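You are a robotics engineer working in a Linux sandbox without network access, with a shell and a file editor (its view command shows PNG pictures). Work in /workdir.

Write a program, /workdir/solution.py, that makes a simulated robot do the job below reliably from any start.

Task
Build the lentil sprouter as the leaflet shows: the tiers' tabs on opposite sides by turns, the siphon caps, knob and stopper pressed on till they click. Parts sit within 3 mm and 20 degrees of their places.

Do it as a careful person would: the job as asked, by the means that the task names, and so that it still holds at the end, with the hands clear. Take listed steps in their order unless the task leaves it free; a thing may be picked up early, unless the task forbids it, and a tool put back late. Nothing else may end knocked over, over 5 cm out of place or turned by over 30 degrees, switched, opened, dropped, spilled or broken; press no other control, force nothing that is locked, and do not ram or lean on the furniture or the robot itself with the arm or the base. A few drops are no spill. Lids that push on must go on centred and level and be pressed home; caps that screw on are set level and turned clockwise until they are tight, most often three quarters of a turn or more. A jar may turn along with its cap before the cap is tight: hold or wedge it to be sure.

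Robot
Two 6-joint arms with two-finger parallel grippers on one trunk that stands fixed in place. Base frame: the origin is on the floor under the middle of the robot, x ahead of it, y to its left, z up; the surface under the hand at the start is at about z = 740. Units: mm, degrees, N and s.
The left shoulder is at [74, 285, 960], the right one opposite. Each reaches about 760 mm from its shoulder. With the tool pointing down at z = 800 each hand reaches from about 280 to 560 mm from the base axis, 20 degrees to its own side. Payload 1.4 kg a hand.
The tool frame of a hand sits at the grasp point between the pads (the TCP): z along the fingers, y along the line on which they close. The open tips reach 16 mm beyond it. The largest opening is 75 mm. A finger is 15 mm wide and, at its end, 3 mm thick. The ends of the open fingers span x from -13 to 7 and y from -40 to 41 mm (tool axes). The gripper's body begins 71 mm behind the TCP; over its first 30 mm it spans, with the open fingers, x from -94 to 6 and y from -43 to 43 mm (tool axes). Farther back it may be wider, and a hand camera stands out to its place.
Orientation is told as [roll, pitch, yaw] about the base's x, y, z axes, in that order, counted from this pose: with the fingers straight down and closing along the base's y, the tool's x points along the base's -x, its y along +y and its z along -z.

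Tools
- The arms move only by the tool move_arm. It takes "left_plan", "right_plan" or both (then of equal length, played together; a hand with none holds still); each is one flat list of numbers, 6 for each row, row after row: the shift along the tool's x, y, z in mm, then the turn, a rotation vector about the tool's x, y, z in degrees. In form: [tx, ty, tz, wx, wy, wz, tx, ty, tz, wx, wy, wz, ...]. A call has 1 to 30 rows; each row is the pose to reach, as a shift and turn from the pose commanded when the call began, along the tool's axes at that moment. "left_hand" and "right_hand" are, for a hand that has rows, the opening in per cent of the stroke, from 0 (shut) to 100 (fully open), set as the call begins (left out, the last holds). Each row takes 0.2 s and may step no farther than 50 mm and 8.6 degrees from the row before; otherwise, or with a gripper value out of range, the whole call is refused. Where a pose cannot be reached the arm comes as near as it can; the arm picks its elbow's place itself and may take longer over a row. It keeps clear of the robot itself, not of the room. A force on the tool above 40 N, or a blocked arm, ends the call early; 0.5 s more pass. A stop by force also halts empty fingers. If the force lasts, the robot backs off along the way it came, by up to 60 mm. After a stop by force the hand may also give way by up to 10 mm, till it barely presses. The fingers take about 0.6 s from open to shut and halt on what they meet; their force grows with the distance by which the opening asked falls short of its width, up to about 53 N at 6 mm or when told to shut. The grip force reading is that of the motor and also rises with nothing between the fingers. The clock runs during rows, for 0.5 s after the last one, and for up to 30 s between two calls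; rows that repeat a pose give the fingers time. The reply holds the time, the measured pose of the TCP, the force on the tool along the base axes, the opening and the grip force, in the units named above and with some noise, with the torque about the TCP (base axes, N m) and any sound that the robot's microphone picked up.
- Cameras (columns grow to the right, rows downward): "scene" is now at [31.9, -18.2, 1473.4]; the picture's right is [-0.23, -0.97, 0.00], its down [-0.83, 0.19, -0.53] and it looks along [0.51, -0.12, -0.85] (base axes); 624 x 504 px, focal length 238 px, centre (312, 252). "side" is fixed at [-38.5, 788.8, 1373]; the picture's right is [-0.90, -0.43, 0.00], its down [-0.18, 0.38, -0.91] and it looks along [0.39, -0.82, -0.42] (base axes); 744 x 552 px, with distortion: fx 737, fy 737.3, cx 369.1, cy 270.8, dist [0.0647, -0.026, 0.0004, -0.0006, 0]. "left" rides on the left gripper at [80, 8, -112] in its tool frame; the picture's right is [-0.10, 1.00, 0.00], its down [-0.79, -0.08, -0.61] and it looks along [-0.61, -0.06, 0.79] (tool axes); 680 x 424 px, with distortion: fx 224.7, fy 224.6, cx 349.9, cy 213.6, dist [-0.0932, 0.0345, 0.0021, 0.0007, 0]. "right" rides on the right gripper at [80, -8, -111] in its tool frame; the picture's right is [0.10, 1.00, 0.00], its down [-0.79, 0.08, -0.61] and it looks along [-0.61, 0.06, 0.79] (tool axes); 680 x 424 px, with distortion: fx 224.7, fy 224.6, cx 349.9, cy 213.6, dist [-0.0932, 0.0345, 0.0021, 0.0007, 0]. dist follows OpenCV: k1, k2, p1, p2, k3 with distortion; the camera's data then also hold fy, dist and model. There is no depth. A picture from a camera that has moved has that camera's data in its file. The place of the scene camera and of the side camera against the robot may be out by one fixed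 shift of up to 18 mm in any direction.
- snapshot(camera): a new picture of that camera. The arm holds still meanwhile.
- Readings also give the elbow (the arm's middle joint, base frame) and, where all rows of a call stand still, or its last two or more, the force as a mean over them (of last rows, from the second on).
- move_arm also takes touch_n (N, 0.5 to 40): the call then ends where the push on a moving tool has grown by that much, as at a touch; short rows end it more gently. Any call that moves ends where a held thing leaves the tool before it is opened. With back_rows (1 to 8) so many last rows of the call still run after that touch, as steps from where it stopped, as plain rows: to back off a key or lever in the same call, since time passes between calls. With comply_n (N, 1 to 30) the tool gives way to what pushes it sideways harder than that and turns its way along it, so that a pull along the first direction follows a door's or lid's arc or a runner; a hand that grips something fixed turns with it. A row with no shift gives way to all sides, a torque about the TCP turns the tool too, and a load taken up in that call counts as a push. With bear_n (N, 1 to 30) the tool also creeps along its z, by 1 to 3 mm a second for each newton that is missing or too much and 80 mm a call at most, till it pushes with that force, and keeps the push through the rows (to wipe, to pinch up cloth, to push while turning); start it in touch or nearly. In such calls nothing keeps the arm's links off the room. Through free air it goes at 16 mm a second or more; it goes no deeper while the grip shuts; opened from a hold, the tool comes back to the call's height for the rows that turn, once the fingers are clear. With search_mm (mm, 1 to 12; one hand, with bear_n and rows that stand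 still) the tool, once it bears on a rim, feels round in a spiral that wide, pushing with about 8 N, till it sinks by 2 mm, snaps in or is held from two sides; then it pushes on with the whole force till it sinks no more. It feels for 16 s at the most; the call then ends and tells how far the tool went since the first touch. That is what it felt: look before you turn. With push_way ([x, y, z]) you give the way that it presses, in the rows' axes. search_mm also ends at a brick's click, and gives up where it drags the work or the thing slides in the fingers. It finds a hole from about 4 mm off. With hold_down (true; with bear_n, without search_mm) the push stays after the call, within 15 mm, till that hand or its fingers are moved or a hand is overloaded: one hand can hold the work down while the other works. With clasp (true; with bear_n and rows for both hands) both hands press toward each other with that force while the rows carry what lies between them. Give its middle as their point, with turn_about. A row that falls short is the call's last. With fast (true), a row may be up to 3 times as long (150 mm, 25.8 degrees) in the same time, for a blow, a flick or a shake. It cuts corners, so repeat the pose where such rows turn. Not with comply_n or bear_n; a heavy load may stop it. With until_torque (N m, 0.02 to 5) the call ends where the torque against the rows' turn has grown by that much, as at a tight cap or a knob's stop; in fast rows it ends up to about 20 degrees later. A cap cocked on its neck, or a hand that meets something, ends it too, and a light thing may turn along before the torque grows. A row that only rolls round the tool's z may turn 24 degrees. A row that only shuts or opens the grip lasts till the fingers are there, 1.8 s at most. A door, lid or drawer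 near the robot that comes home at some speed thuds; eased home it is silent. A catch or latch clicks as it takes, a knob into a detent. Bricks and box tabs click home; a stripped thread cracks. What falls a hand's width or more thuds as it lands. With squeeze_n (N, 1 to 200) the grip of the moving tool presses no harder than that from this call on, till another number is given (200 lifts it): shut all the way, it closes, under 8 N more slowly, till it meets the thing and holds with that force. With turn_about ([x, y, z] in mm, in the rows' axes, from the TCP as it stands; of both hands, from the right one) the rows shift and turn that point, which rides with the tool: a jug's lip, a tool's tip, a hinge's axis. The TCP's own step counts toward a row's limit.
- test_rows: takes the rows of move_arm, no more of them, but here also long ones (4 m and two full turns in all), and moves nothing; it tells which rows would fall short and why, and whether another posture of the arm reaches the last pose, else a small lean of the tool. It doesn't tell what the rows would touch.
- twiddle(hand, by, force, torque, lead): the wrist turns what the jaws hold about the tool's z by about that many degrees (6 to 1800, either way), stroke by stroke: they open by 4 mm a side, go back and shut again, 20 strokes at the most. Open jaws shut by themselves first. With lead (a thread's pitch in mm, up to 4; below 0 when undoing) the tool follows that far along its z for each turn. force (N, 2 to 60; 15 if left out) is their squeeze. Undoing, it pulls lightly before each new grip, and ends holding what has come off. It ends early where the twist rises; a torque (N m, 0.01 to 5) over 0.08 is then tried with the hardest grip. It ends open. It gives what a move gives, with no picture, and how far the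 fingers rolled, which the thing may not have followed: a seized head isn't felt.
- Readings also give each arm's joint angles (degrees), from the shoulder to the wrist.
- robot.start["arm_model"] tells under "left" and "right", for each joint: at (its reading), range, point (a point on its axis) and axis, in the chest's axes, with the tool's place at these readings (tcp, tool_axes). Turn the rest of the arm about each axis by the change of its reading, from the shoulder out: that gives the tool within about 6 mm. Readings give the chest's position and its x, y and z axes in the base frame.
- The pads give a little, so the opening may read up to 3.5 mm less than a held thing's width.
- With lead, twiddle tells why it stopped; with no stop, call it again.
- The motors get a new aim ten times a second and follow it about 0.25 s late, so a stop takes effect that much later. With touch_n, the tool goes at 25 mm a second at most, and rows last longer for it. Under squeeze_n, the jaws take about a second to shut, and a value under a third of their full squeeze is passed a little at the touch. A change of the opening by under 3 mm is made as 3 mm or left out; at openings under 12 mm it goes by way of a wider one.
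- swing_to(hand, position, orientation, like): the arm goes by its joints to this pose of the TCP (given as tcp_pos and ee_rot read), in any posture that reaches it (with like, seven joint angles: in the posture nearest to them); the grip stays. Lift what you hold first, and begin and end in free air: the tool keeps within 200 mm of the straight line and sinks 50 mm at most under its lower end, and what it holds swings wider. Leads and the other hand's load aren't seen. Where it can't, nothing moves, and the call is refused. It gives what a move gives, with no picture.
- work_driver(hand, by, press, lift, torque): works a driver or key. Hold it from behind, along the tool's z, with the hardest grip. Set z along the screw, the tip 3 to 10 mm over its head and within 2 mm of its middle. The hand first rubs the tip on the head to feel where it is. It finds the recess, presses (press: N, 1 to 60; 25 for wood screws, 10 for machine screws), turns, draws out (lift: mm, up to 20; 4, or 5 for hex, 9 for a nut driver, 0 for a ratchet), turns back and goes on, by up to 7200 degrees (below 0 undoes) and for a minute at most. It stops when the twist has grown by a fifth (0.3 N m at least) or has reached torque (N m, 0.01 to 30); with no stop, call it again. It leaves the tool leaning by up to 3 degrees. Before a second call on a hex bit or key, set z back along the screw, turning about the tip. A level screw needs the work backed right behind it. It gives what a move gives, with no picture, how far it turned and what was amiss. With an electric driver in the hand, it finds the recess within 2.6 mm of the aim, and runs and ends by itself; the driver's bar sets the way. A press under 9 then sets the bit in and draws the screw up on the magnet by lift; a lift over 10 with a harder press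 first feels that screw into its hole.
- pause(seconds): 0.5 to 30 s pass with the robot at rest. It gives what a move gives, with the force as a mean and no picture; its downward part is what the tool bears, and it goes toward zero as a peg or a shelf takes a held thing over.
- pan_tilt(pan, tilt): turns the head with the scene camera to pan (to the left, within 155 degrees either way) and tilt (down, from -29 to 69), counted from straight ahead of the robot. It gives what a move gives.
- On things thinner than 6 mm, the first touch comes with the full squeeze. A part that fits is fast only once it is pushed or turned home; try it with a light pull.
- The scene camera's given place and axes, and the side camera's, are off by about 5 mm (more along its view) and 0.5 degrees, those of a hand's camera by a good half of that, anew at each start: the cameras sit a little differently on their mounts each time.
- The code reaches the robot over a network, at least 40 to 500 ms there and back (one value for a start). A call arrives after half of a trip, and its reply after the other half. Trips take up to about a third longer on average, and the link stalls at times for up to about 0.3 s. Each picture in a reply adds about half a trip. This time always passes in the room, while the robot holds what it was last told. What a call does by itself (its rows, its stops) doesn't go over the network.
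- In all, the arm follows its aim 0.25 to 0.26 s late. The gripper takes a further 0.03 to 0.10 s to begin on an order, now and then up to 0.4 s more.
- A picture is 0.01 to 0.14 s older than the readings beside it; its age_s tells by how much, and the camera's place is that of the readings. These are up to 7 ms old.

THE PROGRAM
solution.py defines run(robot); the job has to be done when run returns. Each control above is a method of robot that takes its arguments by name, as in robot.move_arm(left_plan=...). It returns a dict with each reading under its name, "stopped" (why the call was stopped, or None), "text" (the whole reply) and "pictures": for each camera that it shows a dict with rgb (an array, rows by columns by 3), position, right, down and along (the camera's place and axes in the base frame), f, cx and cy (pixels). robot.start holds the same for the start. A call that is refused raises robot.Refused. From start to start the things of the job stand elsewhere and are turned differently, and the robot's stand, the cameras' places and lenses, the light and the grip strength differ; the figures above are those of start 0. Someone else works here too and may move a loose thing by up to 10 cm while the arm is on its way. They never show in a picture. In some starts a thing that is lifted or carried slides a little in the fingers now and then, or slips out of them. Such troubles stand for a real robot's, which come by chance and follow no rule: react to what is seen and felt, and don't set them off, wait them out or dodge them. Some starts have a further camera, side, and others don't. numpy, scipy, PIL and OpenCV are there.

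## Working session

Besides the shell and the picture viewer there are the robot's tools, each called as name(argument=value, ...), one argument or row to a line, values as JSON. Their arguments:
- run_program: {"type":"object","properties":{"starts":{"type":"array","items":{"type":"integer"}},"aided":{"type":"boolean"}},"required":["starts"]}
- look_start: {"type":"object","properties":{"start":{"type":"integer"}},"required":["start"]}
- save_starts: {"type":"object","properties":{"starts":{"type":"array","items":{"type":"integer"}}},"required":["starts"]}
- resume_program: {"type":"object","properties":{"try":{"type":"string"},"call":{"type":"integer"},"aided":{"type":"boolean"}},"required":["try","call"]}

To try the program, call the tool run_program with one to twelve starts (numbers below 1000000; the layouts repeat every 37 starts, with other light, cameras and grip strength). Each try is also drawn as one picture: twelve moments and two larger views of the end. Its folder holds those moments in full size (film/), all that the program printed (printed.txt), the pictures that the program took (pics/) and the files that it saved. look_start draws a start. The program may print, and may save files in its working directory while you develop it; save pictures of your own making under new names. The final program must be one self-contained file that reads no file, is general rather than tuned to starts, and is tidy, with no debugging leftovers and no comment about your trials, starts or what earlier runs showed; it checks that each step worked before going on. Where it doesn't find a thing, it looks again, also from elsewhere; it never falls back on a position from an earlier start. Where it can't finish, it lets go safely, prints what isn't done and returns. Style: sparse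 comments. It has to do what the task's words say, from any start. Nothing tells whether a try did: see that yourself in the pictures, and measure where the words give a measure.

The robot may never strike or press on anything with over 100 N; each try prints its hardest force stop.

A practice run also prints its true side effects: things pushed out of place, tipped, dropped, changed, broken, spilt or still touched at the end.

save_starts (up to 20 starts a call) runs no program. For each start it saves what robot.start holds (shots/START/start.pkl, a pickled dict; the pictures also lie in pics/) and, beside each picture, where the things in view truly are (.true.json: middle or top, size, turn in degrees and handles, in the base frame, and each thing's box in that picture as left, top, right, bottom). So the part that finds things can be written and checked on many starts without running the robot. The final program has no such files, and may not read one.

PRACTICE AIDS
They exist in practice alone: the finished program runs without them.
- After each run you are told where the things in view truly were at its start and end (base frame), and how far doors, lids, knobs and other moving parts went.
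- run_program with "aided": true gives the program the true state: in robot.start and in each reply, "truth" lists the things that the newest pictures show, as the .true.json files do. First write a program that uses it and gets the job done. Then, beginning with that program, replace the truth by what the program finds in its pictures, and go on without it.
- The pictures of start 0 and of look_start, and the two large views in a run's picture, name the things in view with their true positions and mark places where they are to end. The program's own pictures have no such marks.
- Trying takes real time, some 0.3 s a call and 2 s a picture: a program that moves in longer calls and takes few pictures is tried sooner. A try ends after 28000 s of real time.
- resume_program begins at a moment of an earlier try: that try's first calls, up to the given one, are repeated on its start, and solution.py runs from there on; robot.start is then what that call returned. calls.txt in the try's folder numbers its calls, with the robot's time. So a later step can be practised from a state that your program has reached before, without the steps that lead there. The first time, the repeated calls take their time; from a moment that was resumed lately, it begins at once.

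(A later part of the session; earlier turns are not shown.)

View /workdir/dev/tmp_bowl.png

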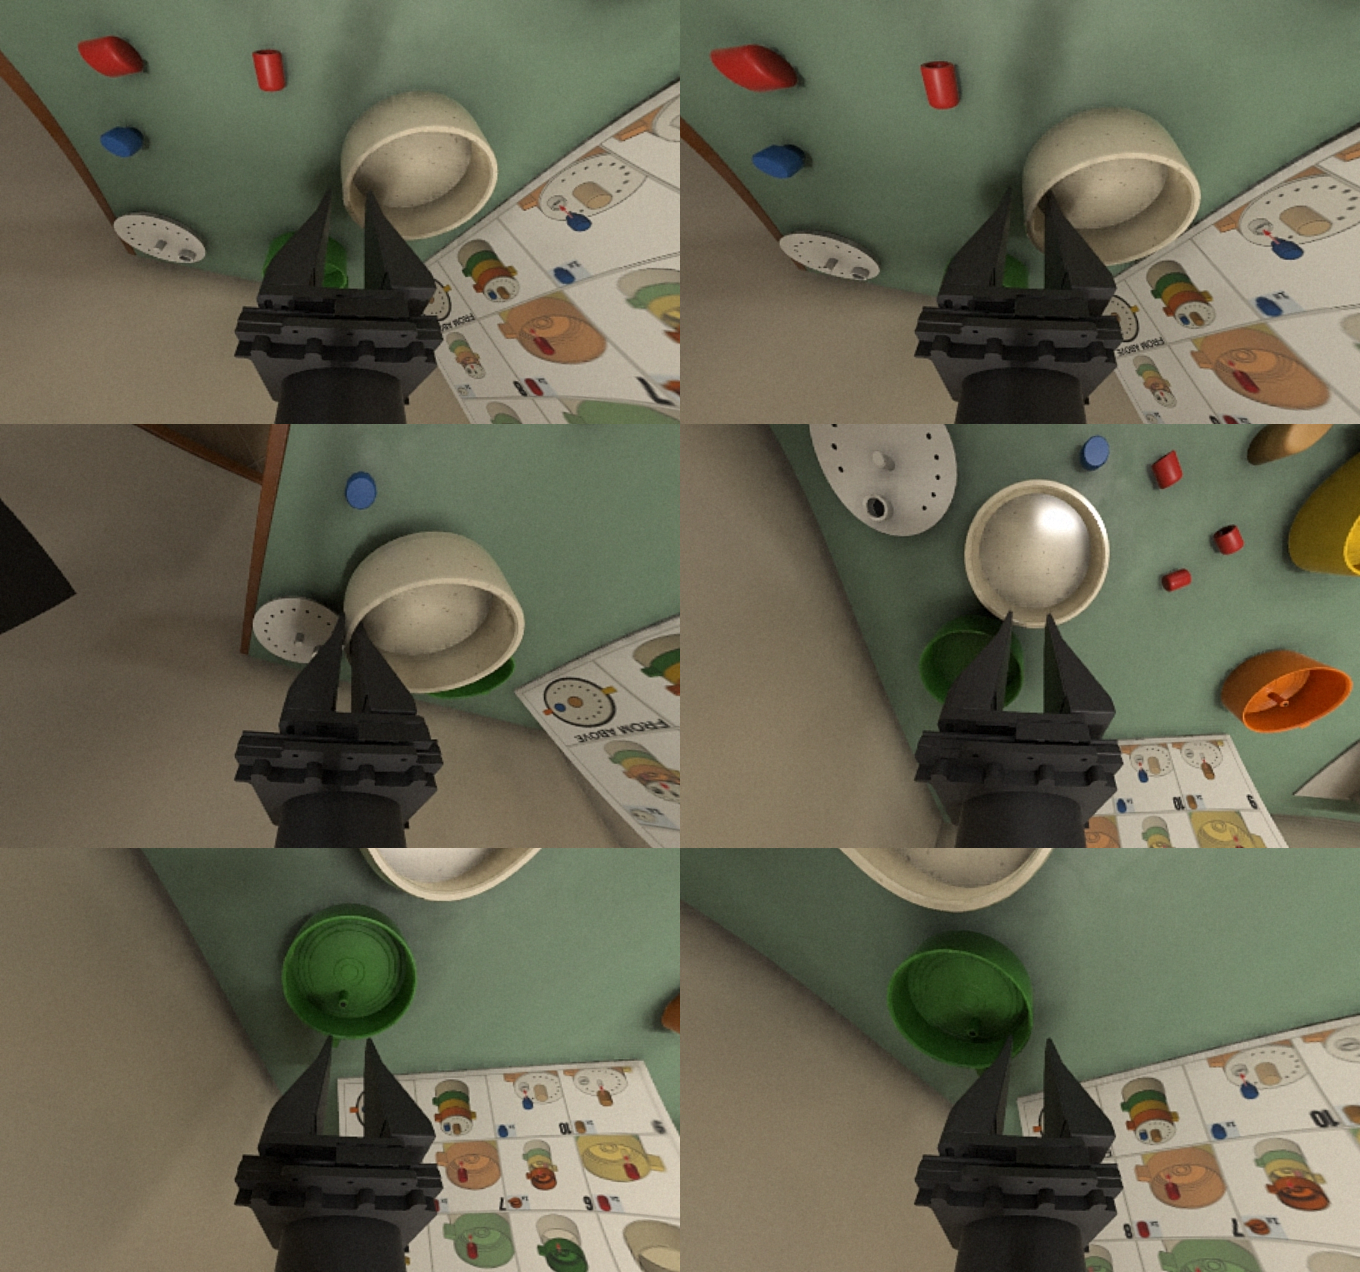

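run_program(
  starts=[48,49,50,51,52,53,54,55,56,57,58,59],
)

```text
start 48: the program ran to its end; ended at 658 s after 364 calls; force stops 0; side effects: none; picture: runs/040_start48/film.png
truly, at the start (base frame, mm): sprouter catch bowl middle [508.0, -118.0, 765.0], turned -89.0 degrees; green sprouting tier middle [540.0, -290.0, 761.0], turned -9.0 degrees; yellow sprouting tier middle [366.0, 108.0, 761.0], turned 86.0 degrees; orange sprouting tier middle [535.0, 54.0, 761.0], turned 11.0 degrees; sprouter lid middle [317.0, -355.0, 752.0], turned -113.0 degrees; siphon cap middle [363.0, -161.0, 751.0], turned -107.0 degrees; siphon cap middle [427.0, -164.0, 751.0], turned -117.0 degrees; siphon cap middle [283.0, -239.0, 749.0], turned 76.0 degrees; wooden lid knob middle [323.0, -28.0, 754.0], turned -125.0 degrees; filler stopper middle [346.0, -232.0, 752.0], turned -160.0 degrees; vent cap middle [307.0, 259.0, 748.0], turned -89.0 degrees; hand wheel middle [497.0, 257.0, 752.0], turned -89.0 degrees; stuffer crosshead middle [402.0, 320.0, 751.0], turned -85.0 degrees; wing nut middle [310.0, 399.0, 750.0], turned -59.0 degrees; stuffer piston middle [541.0, 352.0, 822.0], turned -149.0 degrees
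truly, at the end (base frame, mm): sprouter catch bowl middle [508.0, -118.0, 765.0], turned -89.0 degrees; green sprouting tier middle [509.0, -128.0, 805.0], turned -91.0 degrees; yellow sprouting tier middle [508.0, -108.0, 841.0], turned 90.0 degrees; orange sprouting tier middle [507.0, -129.0, 877.0], turned -88.0 degrees; sprouter lid middle [507.0, -119.0, 904.0], turned -89.0 degrees; siphon cap middle [508.0, -94.0, 841.0], turned 52.0 degrees; siphon cap middle [508.0, -142.0, 805.0], turned 172.0 degrees; siphon cap middle [507.0, -143.0, 877.0], turned 74.0 degrees; wooden lid knob middle [507.0, -119.0, 916.0], turned -24.0 degrees; filler stopper middle [508.0, -154.0, 915.0], turned -18.0 degrees; wing nut middle [309.0, 484.0, 750.0], turned -119.0 degrees; wing nut middle [310.0, 399.0, 750.0], turned -59.0 degrees; stuffing nozzle middle [339.0, 584.0, 751.0], turned -89.0 degrees; vent cap middle [307.0, 259.0, 748.0], turned -89.0 degrees; stuffer crosshead middle [402.0, 320.0, 751.0], turned -85.0 degrees; stuffer stand middle [500.0, 512.0, 824.0], turned -89.0 degrees
The sprouter is built.
calls 364 time 657.7 cpu 69

start 49: the program ran to its end; ended at 826 s after 460 calls; force stops 0; side effects: none; picture: runs/040_start49/film.png
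truly, at the start (base frame, mm): sprouter catch bowl middle [543.0, -154.0, 765.0], turned -89.0 degrees; green sprouting tier middle [573.0, -371.0, 761.0], turned -135.0 degrees; yellow sprouting tier middle [408.0, 74.0, 761.0], turned 83.0 degrees; orange sprouting tier middle [571.0, 19.0, 761.0], turned 11.0 degrees; sprouter lid middle [379.0, -341.0, 752.0], turned 65.0 degrees; siphon cap middle [376.0, -112.0, 749.0], turned -170.0 degrees; siphon cap middle [422.0, -87.0, 749.0], turned -130.0 degrees; siphon cap middle [392.0, -211.0, 751.0], turned -73.0 degrees; wooden lid knob middle [354.0, -186.0, 754.0], turned -43.0 degrees; filler stopper middle [467.0, -240.0, 752.0], turned -35.0 degrees; vent cap middle [343.0, 224.0, 748.0], turned -89.0 degrees; stuffer crosshead middle [437.0, 285.0, 751.0], turned -85.0 degrees; hand wheel middle [533.0, 221.0, 752.0], turned -89.0 degrees; wing nut middle [346.0, 364.0, 750.0], turned -59.0 degrees
truly, at the end (base frame, mm): sprouter catch bowl middle [543.0, -154.0, 765.0], turned -89.0 degrees; green sprouting tier middle [545.0, -164.0, 805.0], turned -85.0 degrees; yellow sprouting tier middle [543.0, -146.0, 841.0], turned 94.0 degrees; orange sprouting tier middle [544.0, -165.0, 877.0], turned -84.0 degrees; sprouter lid middle [544.0, -154.0, 904.0], turned -85.0 degrees; siphon cap middle [542.0, -132.0, 841.0], turned 5.0 degrees; siphon cap middle [546.0, -178.0, 805.0], turned 56.0 degrees; siphon cap middle [545.0, -179.0, 877.0], turned -29.0 degrees; wooden lid knob middle [544.0, -154.0, 916.0], turned 81.0 degrees; filler stopper middle [547.0, -189.0, 915.0], turned 50.0 degrees; wing nut middle [345.0, 449.0, 750.0], turned -119.0 degrees; wing nut middle [346.0, 364.0, 750.0],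 turned -59.0 degrees; stuffing nozzle middle [374.0, 549.0, 751.0], turned -89.0 degrees; vent cap middle [343.0, 224.0, 748.0], turned -89.0 degrees; stuffer crosshead middle [437.0, 285.0, 751.0], turned -85.0 degrees
The sprouter is built.
calls 460 time 826.0 cpu 88

start 50: the program ran to its end; ended at 2055 s after 1124 calls; force stops 0; side effects: none; picture: runs/040_start50/film.png
truly, at the start (base frame, mm): sprouter catch bowl middle [543.0, 176.0, 765.0], turned -44.0 degrees; green sprouting tier middle [687.0, 77.0, 761.0], turned 36.0 degrees; yellow sprouting tier middle [278.0, 247.0, 761.0], turned 115.0 degrees; orange sprouting tier middle [439.0, 300.0, 761.0], turned 87.0 degrees; sprouter lid middle [578.0, -61.0, 752.0], turned -24.0 degrees; siphon cap middle [395.0, 142.0, 749.0], turned 33.0 degrees; siphon cap middle [487.0, 74.0, 751.0], turned -39.0 degrees; siphon cap middle [567.0, 48.0, 749.0], turned -147.0 degrees; wooden lid knob middle [387.0, 10.0, 754.0], turned -121.0 degrees; filler stopper middle [341.0, 97.0, 752.0], turned 21.0 degrees; hand wheel middle [270.0, 433.0, 752.0], turned -44.0 degrees; stuffer crosshead middle [157.0, 410.0, 751.0], turned -40.0 degrees; stuffer piston middle [234.0, 532.0, 822.0], turned -104.0 degrees; leaflet middle [716.0, 354.0, 873.0], turned -44.0 degrees
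truly, at the end (base frame, mm): sprouter catch bowl middle [510.0, 150.0, 765.0], turned -44.0 degrees; green sprouting tier middle [517.0, 142.0, 805.0], turned -48.0 degrees; yellow sprouting tier middle [503.0, 158.0, 841.0], turned 130.0 degrees; orange sprouting tier middle [516.0, 142.0, 877.0], turned -50.0 degrees; sprouter lid middle [511.0, 149.0, 904.0], turned -50.0 degrees; siphon cap middle [526.0, 132.0, 805.0], turned 163.0 degrees; siphon cap middle [525.0, 131.0, 877.0], turned 69.0 degrees; siphon cap middle [494.0, 168.0, 841.0], turned -132.0 degrees; wooden lid knob middle [511.0, 149.0, 916.0], turned -71.0 degrees; filler stopper middle [533.0, 123.0, 915.0], turned 110.0 degrees; stuffer crosshead middle [157.0, 410.0, 751.0], turned -40.0 degrees; hand wheel middle [270.0, 433.0, 752.0], turned -44.0 degrees; stuffer piston middle [234.0, 532.0, 822.0], turned -104.0 degrees
Trouble: the siphon cap does not click on.
Trouble: the siphon cap does not click on.
Trouble: the siphon cap does not click on.
Trouble: the siphon cap does not click on.
The sprouter is built.
calls 1124 time 2055.3 cpu 350

start 51: the program ran to its end; ended at 676 s after 387 calls; force stops 0; side effects: none; picture: runs/040_start51/film.png
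truly, at the start (base frame, mm): sprouter catch bowl middle [508.0, -260.0, 765.0], turned -89.0 degrees; green sprouting tier middle [542.0, -438.0, 761.0], turned -5.0 degrees; yellow sprouting tier middle [364.0, -37.0, 761.0], turned 66.0 degrees; orange sprouting tier middle [535.0, -88.0, 761.0], turned 11.0 degrees; sprouter lid middle [318.0, -477.0, 752.0], turned 47.0 degrees; siphon cap middle [414.0, -141.0, 749.0], turned 17.0 degrees; siphon cap middle [365.0, -338.0, 751.0], turned -108.0 degrees; siphon cap middle [295.0, -306.0, 749.0], turned 122.0 degrees; wooden lid knob middle [342.0, -185.0, 754.0], turned -9.0 degrees; filler stopper middle [323.0, -256.0, 752.0], turned -150.0 degrees; vent cap middle [307.0, 117.0, 748.0], turned -89.0 degrees; stuffer crosshead middle [402.0, 179.0, 751.0], turned -85.0 degrees; hand wheel middle [497.0, 115.0, 752.0], turned -89.0 degrees; wing nut middle [310.0, 258.0, 750.0], turned -59.0 degrees; stuffer piston middle [541.0, 211.0, 822.0], turned -149.0 degrees; wing nut middle [309.0, 343.0, 750.0], turned -119.0 degrees
truly, at the end (base frame, mm): sprouter catch bowl middle [508.0, -260.0, 765.0], turned -89.0 degrees; green sprouting tier middle [509.0, -270.0, 805.0], turned -91.0 degrees; yellow sprouting tier middle [509.0, -251.0, 841.0], turned 88.0 degrees; orange sprouting tier middle [508.0, -271.0, 877.0], turned -92.0 degrees; sprouter lid middle [509.0, -261.0, 904.0], turned -93.0 degrees; siphon cap middle [508.0, -284.0, 805.0], turned 128.0 degrees; siphon cap middle [510.0, -237.0, 841.0], turned -59.0 degrees; siphon cap middle [507.0, -285.0, 877.0], turned 60.0 degrees; wooden lid knob middle [509.0, -261.0, 916.0], turned 107.0 degrees; filler stopper middle [507.0, -296.0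, 915.0], turned -12.0 degrees; wing nut middle [309.0, 343.0, 750.0], turned -119.0 degrees; stuffing nozzle middle [339.0, 443.0, 751.0], turned -89.0 degrees; wing nut middle [310.0, 258.0, 750.0], turned -59.0 degrees; piston seal middle [401.0, 569.0, 745.0], turned -89.0 degrees; stuffer stand middle [500.0, 370.0, 824.0], turned -89.0 degrees
The sprouter is built.
calls 387 time 675.7 cpu 81

start 52: the program ran to its end; ended at 592 s after 396 calls; force stops 0; side effects: none; picture: runs/040_start52/film.png
truly, at the start (base frame, mm): sprouter catch bowl middle [579.0, -259.0, 765.0], turned -89.0 degrees; green sprouting tier middle [611.0, -431.0, 761.0], turned -9.0 degrees; yellow sprouting tier middle [488.0, -16.0, 761.0], turned 42.0 degrees; orange sprouting tier middle [606.0, -87.0, 761.0], turned 11.0 degrees; sprouter lid middle [437.0, -452.0, 752.0], turned -69.0 degrees; siphon cap middle [440.0, -172.0, 749.0], turned 14.0 degrees; siphon cap middle [519.0, -177.0, 751.0], turned -97.0 degrees; siphon cap middle [430.0, -284.0, 749.0], turned -15.0 degrees; wooden lid knob middle [367.0, -276.0, 754.0], turned 129.0 degrees; filler stopper middle [412.0, -236.0, 752.0], turned 154.0 degrees; vent cap middle [378.0, 118.0, 748.0], turned -89.0 degrees; stuffer crosshead middle [472.0, 179.0, 751.0], turned -85.0 degrees; wing nut middle [381.0, 258.0, 750.0], turned -59.0 degrees; hand wheel middle [568.0, 115.0, 752.0], turned -89.0 degrees; wing nut middle [380.0, 343.0, 750.0], turned -119.0 degrees; stuffer piston middle [612.0, 211.0, 822.0], turned -149.0 degrees
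truly, at the end (base frame, mm): sprouter catch bowl middle [579.0, -259.0, 765.0], turned -89.0 degrees; green sprouting tier middle [580.0, -270.0, 805.0], turned -89.0 degrees; yellow sprouting tier middle [579.0, -251.0, 841.0], turned 91.0 degrees; orange sprouting tier middle [579.0, -272.0, 877.0], turned -89.0 degrees; sprouter lid middle [579.0, -261.0, 904.0], turned -89.0 degrees; siphon cap middle [580.0, -286.0, 877.0], turned -8.0 degrees; siphon cap middle [580.0, -284.0, 805.0], turned -145.0 degrees; siphon cap middle [579.0, -237.0, 841.0], turned 3.0 degrees; wooden lid knob middle [579.0, -261.0, 916.0], turned 170.0 degrees; filler stopper middle [580.0, -296.0, 915.0], turned -115.0 degrees; wing nut middle [380.0, 343.0, 750.0], turned -119.0 degrees; stuffing nozzle middle [410.0, 443.0, 751.0], turned -89.0 degrees; wing nut middle [381.0, 258.0, 750.0], turned -59.0 degrees; piston seal middle [471.0, 569.0, 745.0], turned -89.0 degrees
The sprouter is built.
calls 396 time 591.9 cpu 73

start 53: the program ran to its end; ended at 37 s after 31 calls; force stops 0; side effects: none; picture: runs/040_start53/film.png
truly, at the start (base frame, mm): sprouter catch bowl middle [543.0, -224.0, 765.0], turned -89.0 degrees; green sprouting tier middle [570.0, -478.0, 761.0], turned -132.0 degrees; yellow sprouting tier middle [410.0, -5.0, 761.0], turned 67.0 degrees; orange sprouting tier middle [571.0, -52.0, 761.0], turned 11.0 degrees; sprouter lid middle [401.0, -416.0, 752.0], turned -69.0 degrees; siphon cap middle [453.0, -145.0, 751.0], turned -78.0 degrees; siphon cap middle [399.0, -225.0, 751.0], turned -95.0 degrees; siphon cap middle [470.0, -337.0, 749.0], turned 59.0 degrees; wooden lid knob middle [326.0, -237.0, 754.0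], turned -15.0 degrees; filler stopper middle [353.0, -310.0, 752.0], turned 21.0 degrees; wing nut middle [344.0, 378.0, 750.0], turned -119.0 degrees; wing nut middle [346.0, 293.0, 750.0], turned -59.0 degrees; stuffing nozzle middle [374.0, 478.0, 751.0], turned -89.0 degrees; stuffer crosshead middle [437.0, 214.0, 751.0], turned -85.0 degrees; vent cap middle [343.0, 153.0, 748.0], turned -89.0 degrees; stuffer stand middle [535.0, 406.0, 824.0], turned -89.0 degrees
truly, at the end (base frame, mm): sprouter catch bowl middle [543.0, -224.0, 765.0], turned -89.0 degrees; green sprouting tier middle [570.0, -478.0, 761.0], turned -132.0 degrees; yellow sprouting tier middle [410.0, -5.0, 761.0], turned 67.0 degrees; orange sprouting tier middle [571.0, -52.0, 761.0], turned 11.0 degrees; sprouter lid middle [401.0, -416.0, 752.0], turned -69.0 degrees; siphon cap middle [453.0, -145.0, 751.0], turned -78.0 degrees; siphon cap middle [399.0, -225.0, 751.0], turned -95.0 degrees; siphon cap middle [470.0, -337.0, 749.0], turned 59.0 degrees; wooden lid knob middle [326.0, -237.0, 754.0], turned -15.0 degrees; filler stopper middle [353.0, -310.0, 752.0], turned 21.0 degrees; wing nut middle [344.0, 378.0, 750.0], turned -119.0 degrees; wing nut middle [346.0, 293.0, 750.0], turned -59.0 degrees; stuffing nozzle middle [374.0, 478.0, 751.0], turned -89.0 degrees; stuffer crosshead middle [437.0, 214.0, 751.0], turned -85.0 degrees; vent cap middle [343.0, 153.0, 748.0], turned -89.0 degrees; stuffer stand middle [535.0, 406.0, 824.0], turned -89.0 degrees
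Trouble: the arm cannot get there.
Trouble: the arm cannot get there.
Trouble: the arm cannot get there.
Trouble: the arm cannot get there.
Trouble: the arm cannot get there.
Trouble: the arm cannot get there.
Trouble: the arm cannot get there.
Trouble: the arm cannot get there.
Trouble: the arm cannot get there.
Trouble: the arm cannot get there.
Trouble: the arm cannot get there.
Trouble: the arm cannot get there.
The hand could not be drawn back.
Not done: finding the parts, placing the bowl, stacking the green tier, pressing a cap into the green tier, stacking the yellow tier, pressing a cap into the yellow tier, stacking the orange tier, pressing a cap into the orange tier, putting the lid on, pressing the knob on, pressing the stopper on.
calls 31 time 36.9 cpu 6

start 54: the program ran to its end; ended at 882 s after 499 calls; force stops 0; side effects: none; picture: runs/040_start54/film.png
truly, at the start (base frame, mm): sprouter catch bowl middle [597.0, -163.0, 765.0], turned -113.0 degrees; green sprouting tier middle [669.0, -373.0, 761.0], turned -40.0 degrees; yellow sprouting tier middle [442.0, 98.0, 761.0], turned 65.0 degrees; orange sprouting tier middle [606.0, 54.0, 761.0], turned 11.0 degrees; sprouter lid middle [416.0, -316.0, 752.0], turned 138.0 degrees; siphon cap middle [438.0, -60.0, 749.0], turned 157.0 degrees; siphon cap middle [425.0, -112.0, 751.0], turned -99.0 degrees; siphon cap middle [523.0, -275.0, 749.0], turned -21.0 degrees; wooden lid knob middle [369.0, -132.0, 754.0], turned 142.0 degrees; filler stopper middle [347.0, -211.0, 752.0], turned 96.0 degrees; vent cap middle [378.0, 259.0, 748.0], turned -89.0 degrees; stuffer crosshead middle [472.0, 320.0, 751.0], turned -85.0 degrees; hand wheel middle [568.0,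 257.0, 752.0], turned -89.0 degrees; wing nut middle [381.0, 399.0, 750.0], turned -59.0 degrees
truly, at the end (base frame, mm): sprouter catch bowl middle [542.0, -149.0, 765.0], turned -113.0 degrees; green sprouting tier middle [543.0, -160.0, 805.0], turned -89.0 degrees; yellow sprouting tier middle [543.0, -141.0, 841.0], turned 90.0 degrees; orange sprouting tier middle [543.0, -161.0, 877.0], turned -88.0 degrees; sprouter lid middle [543.0, -150.0, 904.0], turned -88.0 degrees; siphon cap middle [543.0, -175.0, 877.0], turned -112.0 degrees; siphon cap middle [543.0, -127.0, 841.0], turned -158.0 degrees; siphon cap middle [543.0, -174.0, 805.0], turned 54.0 degrees; wooden lid knob middle [543.0, -150.0, 916.0], turned -109.0 degrees; filler stopper middle [544.0, -185.0, 915.0], turned -153.0 degrees; wing nut middle [380.0, 484.0, 750.0], turned -119.0 degrees; wing nut middle [381.0, 399.0, 750.0], turned -59.0 degrees; vent cap middle [378.0, 259.0, 748.0], turned -89.0 degrees; stuffing nozzle middle [410.0, 584.0, 751.0], turned -89.0 degrees; stuffer crosshead middle [472.0, 320.0, 751.0], turned -85.0 degrees
Trouble: the siphon cap slipped out of the fingers.
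The sprouter is built.
calls 499 time 881.9 cpu 115

start 55: the program ran to its end; ended at 730 s after 453 calls; force stops 0; side effects: none; picture: runs/040_start55/film.png
truly, at the start (base frame, mm): sprouter catch bowl middle [529.0, -211.0, 765.0], turned -114.0 degrees; green sprouting tier middle [552.0, -420.0, 761.0], turned 131.0 degrees; yellow sprouting tier middle [368.0, 43.0, 761.0], turned 64.0 degrees; orange sprouting tier middle [535.0, -17.0, 761.0], turned 11.0 degrees; sprouter lid middle [344.0, -378.0, 752.0], turned 64.0 degrees; siphon cap middle [372.0, -255.0, 749.0], turned 178.0 degrees; siphon cap middle [398.0, -173.0, 751.0], turned -60.0 degrees; siphon cap middle [440.0, -149.0, 749.0], turned -122.0 degrees; wooden lid knob middle [290.0, -211.0, 754.0], turned 174.0 degrees; filler stopper middle [285.0, -115.0, 752.0], turned 67.0 degrees; vent cap middle [307.0, 188.0, 748.0], turned -89.0 degrees; hand wheel middle [497.0, 186.0, 752.0], turned -89.0 degrees; stuffer crosshead middle [402.0, 250.0, 751.0], turned -85.0 degrees; wing nut middle [310.0, 328.0, 750.0], turned -59.0 degrees; stuffer piston middle [541.0, 282.0, 822.0], turned -149.0 degrees
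truly, at the end (base frame, mm): sprouter catch bowl middle [529.0, -211.0, 765.0], turned -114.0 degrees; green sprouting tier middle [529.0, -222.0, 805.0], turned -88.0 degrees; yellow sprouting tier middle [529.0, -203.0, 841.0], turned 92.0 degrees; orange sprouting tier middle [530.0, -222.0, 877.0], turned -82.0 degrees; sprouter lid middle [530.0, -213.0, 904.0], turned -82.0 degrees; siphon cap middle [532.0, -236.0, 877.0], turned 9.0 degrees; siphon cap middle [529.0, -189.0, 841.0], turned -27.0 degrees; siphon cap middle [530.0, -236.0, 805.0], turned -88.0 degrees; wooden lid knob middle [530.0, -213.0, 916.0], turned -59.0 degrees; filler stopper middle [534.0, -248.0, 915.0], turned -45.0 degrees; wing nut middle [309.0, 413.0, 750.0], turned -119.0 degrees; wing nut middle [310.0, 328.0, 750.0], turned -59.0 degrees; stuffing nozzle middle [339.0, 514.0, 751.0], turned -89.0 degrees; vent cap middle [307.0, 188.0, 748.0], turned -89.0 degrees; stuffer crosshead middle [402.0, 250.0, 751.0], turned -85.0 degrees; piston seal middle [401.0, 640.0, 745.0], turned -89.0 degrees
The sprouter is built.
calls 453 time 730.1 cpu 96

start 56: the program ran to its end; ended at 646 s after 402 calls; force stops 0; side effects: none; picture: runs/040_start56/film.png
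truly, at the start (base frame, mm): sprouter catch bowl middle [543.0, -224.0, 765.0], turned -89.0 degrees; green sprouting tier middle [576.0, -395.0, 761.0], turned -9.0 degrees; yellow sprouting tier middle [400.0, 14.0, 761.0], turned 61.0 degrees; orange sprouting tier middle [571.0, -52.0, 761.0], turned 11.0 degrees; sprouter lid middle [365.0, -431.0, 752.0], turned 23.0 degrees; siphon cap middle [422.0, -145.0, 749.0], turned 104.0 degrees; siphon cap middle [414.0, -201.0, 751.0], turned -87.0 degrees; siphon cap middle [455.0, -306.0, 749.0], turned -44.0 degrees; wooden lid knob middle [314.0, -116.0, 754.0], turned -124.0 degrees; filler stopper middle [384.0, -272.0, 752.0], turned 60.0 degrees; vent cap middle [343.0, 153.0, 748.0], turned -89.0 degrees; stuffer crosshead middle [437.0, 214.0, 751.0], turned -85.0 degrees; hand wheel middle [533.0, 151.0, 752.0], turned -89.0 degrees; wing nut middle [346.0, 293.0, 750.0], turned -59.0 degrees; stuffer piston middle [576.0, 246.0, 822.0], turned -149.0 degrees; wing nut middle [344.0, 378.0, 750.0], turned -119.0 degrees
truly, at the end (base frame, mm): sprouter catch bowl middle [543.0, -224.0, 765.0], turned -89.0 degrees; green sprouting tier middle [544.0, -234.0, 805.0], turned -91.0 degrees; yellow sprouting tier middle [544.0, -215.0, 841.0], turned 90.0 degrees; orange sprouting tier middle [544.0, -235.0, 877.0], turned -87.0 degrees; sprouter lid middle [544.0, -224.0, 904.0], turned -87.0 degrees; siphon cap middle [544.0, -201.0, 841.0], turned 0.0 degrees; siphon cap middle [545.0, -249.0, 877.0], turned -16.0 degrees; siphon cap middle [544.0, -248.0, 805.0], turned 48.0 degrees; wooden lid knob middle [544.0, -224.0, 916.0], turned -11.0 degrees; filler stopper middle [546.0, -259.0,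 915.0], turned -177.0 degrees; wing nut middle [344.0, 378.0, 750.0], turned -119.0 degrees; stuffing nozzle middle [374.0, 478.0, 751.0], turned -89.0 degrees; wing nut middle [346.0, 293.0, 750.0], turned -59.0 degrees; piston seal middle [436.0, 604.0, 745.0], turned -89.0 degrees; vent cap middle [343.0, 153.0, 748.0], turned -89.0 degrees; stuffer crosshead middle [437.0, 214.0, 751.0], turned -85.0 degrees
The sprouter is built.
calls 402 time 645.6 cpu 87

start 57: the program ran to its end; ended at 775 s after 435 calls; force stops 0; side effects: none; picture: runs/040_start57/film.png
truly, at the start (base frame, mm): sprouter catch bowl middle [508.0, -260.0, 765.0], turned -89.0 degrees; green sprouting tier middle [540.0, -431.0, 761.0], turned -9.0 degrees; yellow sprouting tier middle [376.0, -43.0, 761.0], turned 54.0 degrees; orange sprouting tier middle [535.0, -88.0, 761.0], turned 11.0 degrees; sprouter lid middle [359.0, -485.0, 752.0], turned 133.0 degrees; siphon cap middle [432.0, -173.0, 749.0], turned 138.0 degrees; siphon cap middle [405.0, -222.0, 751.0], turned -101.0 degrees; siphon cap middle [369.0, -314.0, 749.0], turned -85.0 degrees; wooden lid knob middle [326.0, -207.0, 754.0], turned -62.0 degrees; filler stopper middle [319.0, -263.0, 752.0], turned -37.0 degrees; vent cap middle [307.0, 117.0, 748.0], turned -89.0 degrees; stuffer crosshead middle [402.0, 179.0, 751.0], turned -85.0 degrees; hand wheel middle [497.0, 115.0, 752.0], turned -89.0 degrees; wing nut middle [310.0, 258.0, 750.0], turned -59.0 degrees; stuffer piston middle [541.0, 211.0, 822.0], turned -149.0 degrees; wing nut middle [309.0, 343.0, 750.0], turned -119.0 degrees
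truly, at the end (base frame, mm): sprouter catch bowl middle [508.0, -260.0, 765.0], turned -89.0 degrees; green sprouting tier middle [509.0, -269.0, 805.0], turned -88.0 degrees; yellow sprouting tier middle [508.0, -249.0, 841.0], turned 93.0 degrees; orange sprouting tier middle [508.0, -270.0, 877.0], turned -87.0 degrees; sprouter lid middle [508.0, -259.0, 904.0], turned -88.0 degrees; siphon cap middle [510.0, -283.0, 805.0], turned 48.0 degrees; siphon cap middle [508.0, -235.0, 841.0], turned 71.0 degrees; siphon cap middle [509.0, -284.0, 877.0], turned 5.0 degrees; wooden lid knob middle [508.0, -259.0, 916.0], turned 60.0 degrees; filler stopper middle [509.0, -294.0, 915.0], turned 84.0 degrees; wing nut middle [309.0, 343.0, 750.0], turned -119.0 degrees; stuffing nozzle middle [339.0, 443.0, 751.0], turned -89.0 degrees; wing nut middle [310.0, 258.0, 750.0], turned -59.0 degrees; piston seal middle [401.0, 569.0, 745.0], turned -89.0 degrees; stuffer stand middle [500.0, 370.0, 824.0], turned -89.0 degrees
The sprouter is built.
calls 435 time 775.1 cpu 96

start 58: the program ran to its end; ended at 724 s after 444 calls; force stops 0; side effects: none; picture: runs/040_start58/film.png
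truly, at the start (base frame, mm): sprouter catch bowl middle [576.0, -261.0, 765.0], turned -106.0 degrees; green sprouting tier middle [611.0, -431.0, 761.0], turned -9.0 degrees; yellow sprouting tier middle [430.0, -61.0, 761.0], turned 72.0 degrees; orange sprouting tier middle [661.0, -8.0, 761.0], turned -134.0 degrees; sprouter lid middle [400.0, -403.0, 752.0], turned 143.0 degrees; siphon cap middle [518.0, -126.0, 749.0], turned 179.0 degrees; siphon cap middle [468.0, -230.0, 751.0], turned -99.0 degrees; siphon cap middle [451.0, -309.0, 749.0], turned -147.0 degrees; wooden lid knob middle [367.0, -180.0, 754.0], turned 149.0 degrees; filler stopper middle [357.0, -230.0, 752.0], turned -43.0 degrees; vent cap middle [378.0, 118.0, 748.0], turned -89.0 degrees; stuffer crosshead middle [472.0, 179.0, 751.0], turned -85.0 degrees; wing nut middle [381.0, 258.0, 750.0], turned -59.0 degrees; hand wheel middle [568.0, 115.0, 752.0], turned -89.0 degrees; wing nut middle [380.0, 343.0, 750.0], turned -119.0 degrees; stuffer piston middle [612.0, 211.0, 822.0], turned -149.0 degrees
truly, at the end (base frame, mm): sprouter catch bowl middle [576.0, -261.0, 765.0], turned -106.0 degrees; green sprouting tier middle [577.0, -271.0, 805.0], turned -90.0 degrees; yellow sprouting tier middle [576.0, -252.0, 841.0], turned 91.0 degrees; orange sprouting tier middle [577.0, -272.0, 877.0], turned -84.0 degrees; sprouter lid middle [577.0, -261.0, 904.0], turned -84.0 degrees; siphon cap middle [576.0, -238.0, 841.0], turned 12.0 degrees; siphon cap middle [579.0, -286.0, 877.0], turned 180.0 degrees; siphon cap middle [577.0, -285.0, 805.0], turned -10.0 degrees; wooden lid knob middle [577.0, -261.0, 916.0], turned -176.0 degrees; filler stopper middle [581.0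, -296.0, 915.0], turned 52.0 degrees; wing nut middle [380.0, 343.0, 750.0], turned -119.0 degrees; stuffing nozzle middle [410.0, 443.0, 751.0], turned -89.0 degrees; wing nut middle [381.0, 258.0, 750.0], turned -59.0 degrees; piston seal middle [471.0, 569.0, 745.0], turned -89.0 degrees
The sprouter is built.
calls 444 time 724.2 cpu 88

start 59: the program ran to its end; ended at 655 s after 426 calls; force stops 0; side effects: none; picture: runs/040_start59/film.png
truly, at the start (base frame, mm): sprouter catch bowl middle [600.0, -147.0, 765.0], turned -66.0 degrees; green sprouting tier middle [634.0, -358.0, 761.0], turned 158.0 degrees; yellow sprouting tier middle [436.0, 98.0, 761.0], turned 40.0 degrees; orange sprouting tier middle [606.0, 54.0, 761.0], turned 11.0 degrees; sprouter lid middle [437.0, -300.0, 752.0], turned -60.0 degrees; siphon cap middle [469.0, -170.0, 749.0], turned -129.0 degrees; siphon cap middle [444.0, -96.0, 751.0], turned -83.0 degrees; siphon cap middle [557.0, -281.0, 749.0], turned 21.0 degrees; wooden lid knob middle [382.0, -29.0, 754.0], turned -117.0 degrees; filler stopper middle [422.0, -182.0, 752.0], turned -142.0 degrees; vent cap middle [378.0, 259.0, 748.0], turned -89.0 degrees; stuffer crosshead middle [472.0, 320.0, 751.0], turned -85.0 degrees; hand wheel middle [568.0, 257.0, 752.0], turned -89.0 degrees; wing nut middle [381.0, 399.0, 750.0], turned -59.0 degrees; stuffer piston middle [612.0, 352.0, 822.0], turned -149.0 degrees
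truly, at the end (base frame, mm): sprouter catch bowl middle [600.0, -147.0, 765.0], turned -66.0 degrees; green sprouting tier middle [600.0, -157.0, 805.0], turned -87.0 degrees; yellow sprouting tier middle [599.0, -137.0, 841.0], turned 92.0 degrees; orange sprouting tier middle [601.0, -157.0, 877.0], turned -85.0 degrees; sprouter lid middle [601.0, -147.0, 904.0], turned -87.0 degrees; siphon cap middle [600.0, -171.0, 805.0], turned 174.0 degrees; siphon cap middle [602.0, -171.0, 877.0], turned -49.0 degrees; siphon cap middle [599.0, -123.0, 841.0], turned -145.0 degrees; wooden lid knob middle [601.0, -147.0, 916.0], turned -23.0 degrees; filler stopper middle [603.0, -182.0, 915.0], turned -28.0 degrees; wing nut middle [380.0, 484.0, 750.0], turned -119.0 degrees; wing nut middle [381.0, 399.0, 750.0], turned -59.0 degrees; stuffing nozzle middle [410.0, 584.0, 751.0], turned -89.0 degrees; vent cap middle [378.0, 259.0, 748.0], turned -89.0 degrees; stuffer crosshead middle [472.0, 320.0, 751.0], turned -85.0 degrees
The sprouter is built.
calls 426 time 655.1 cpu 84
```

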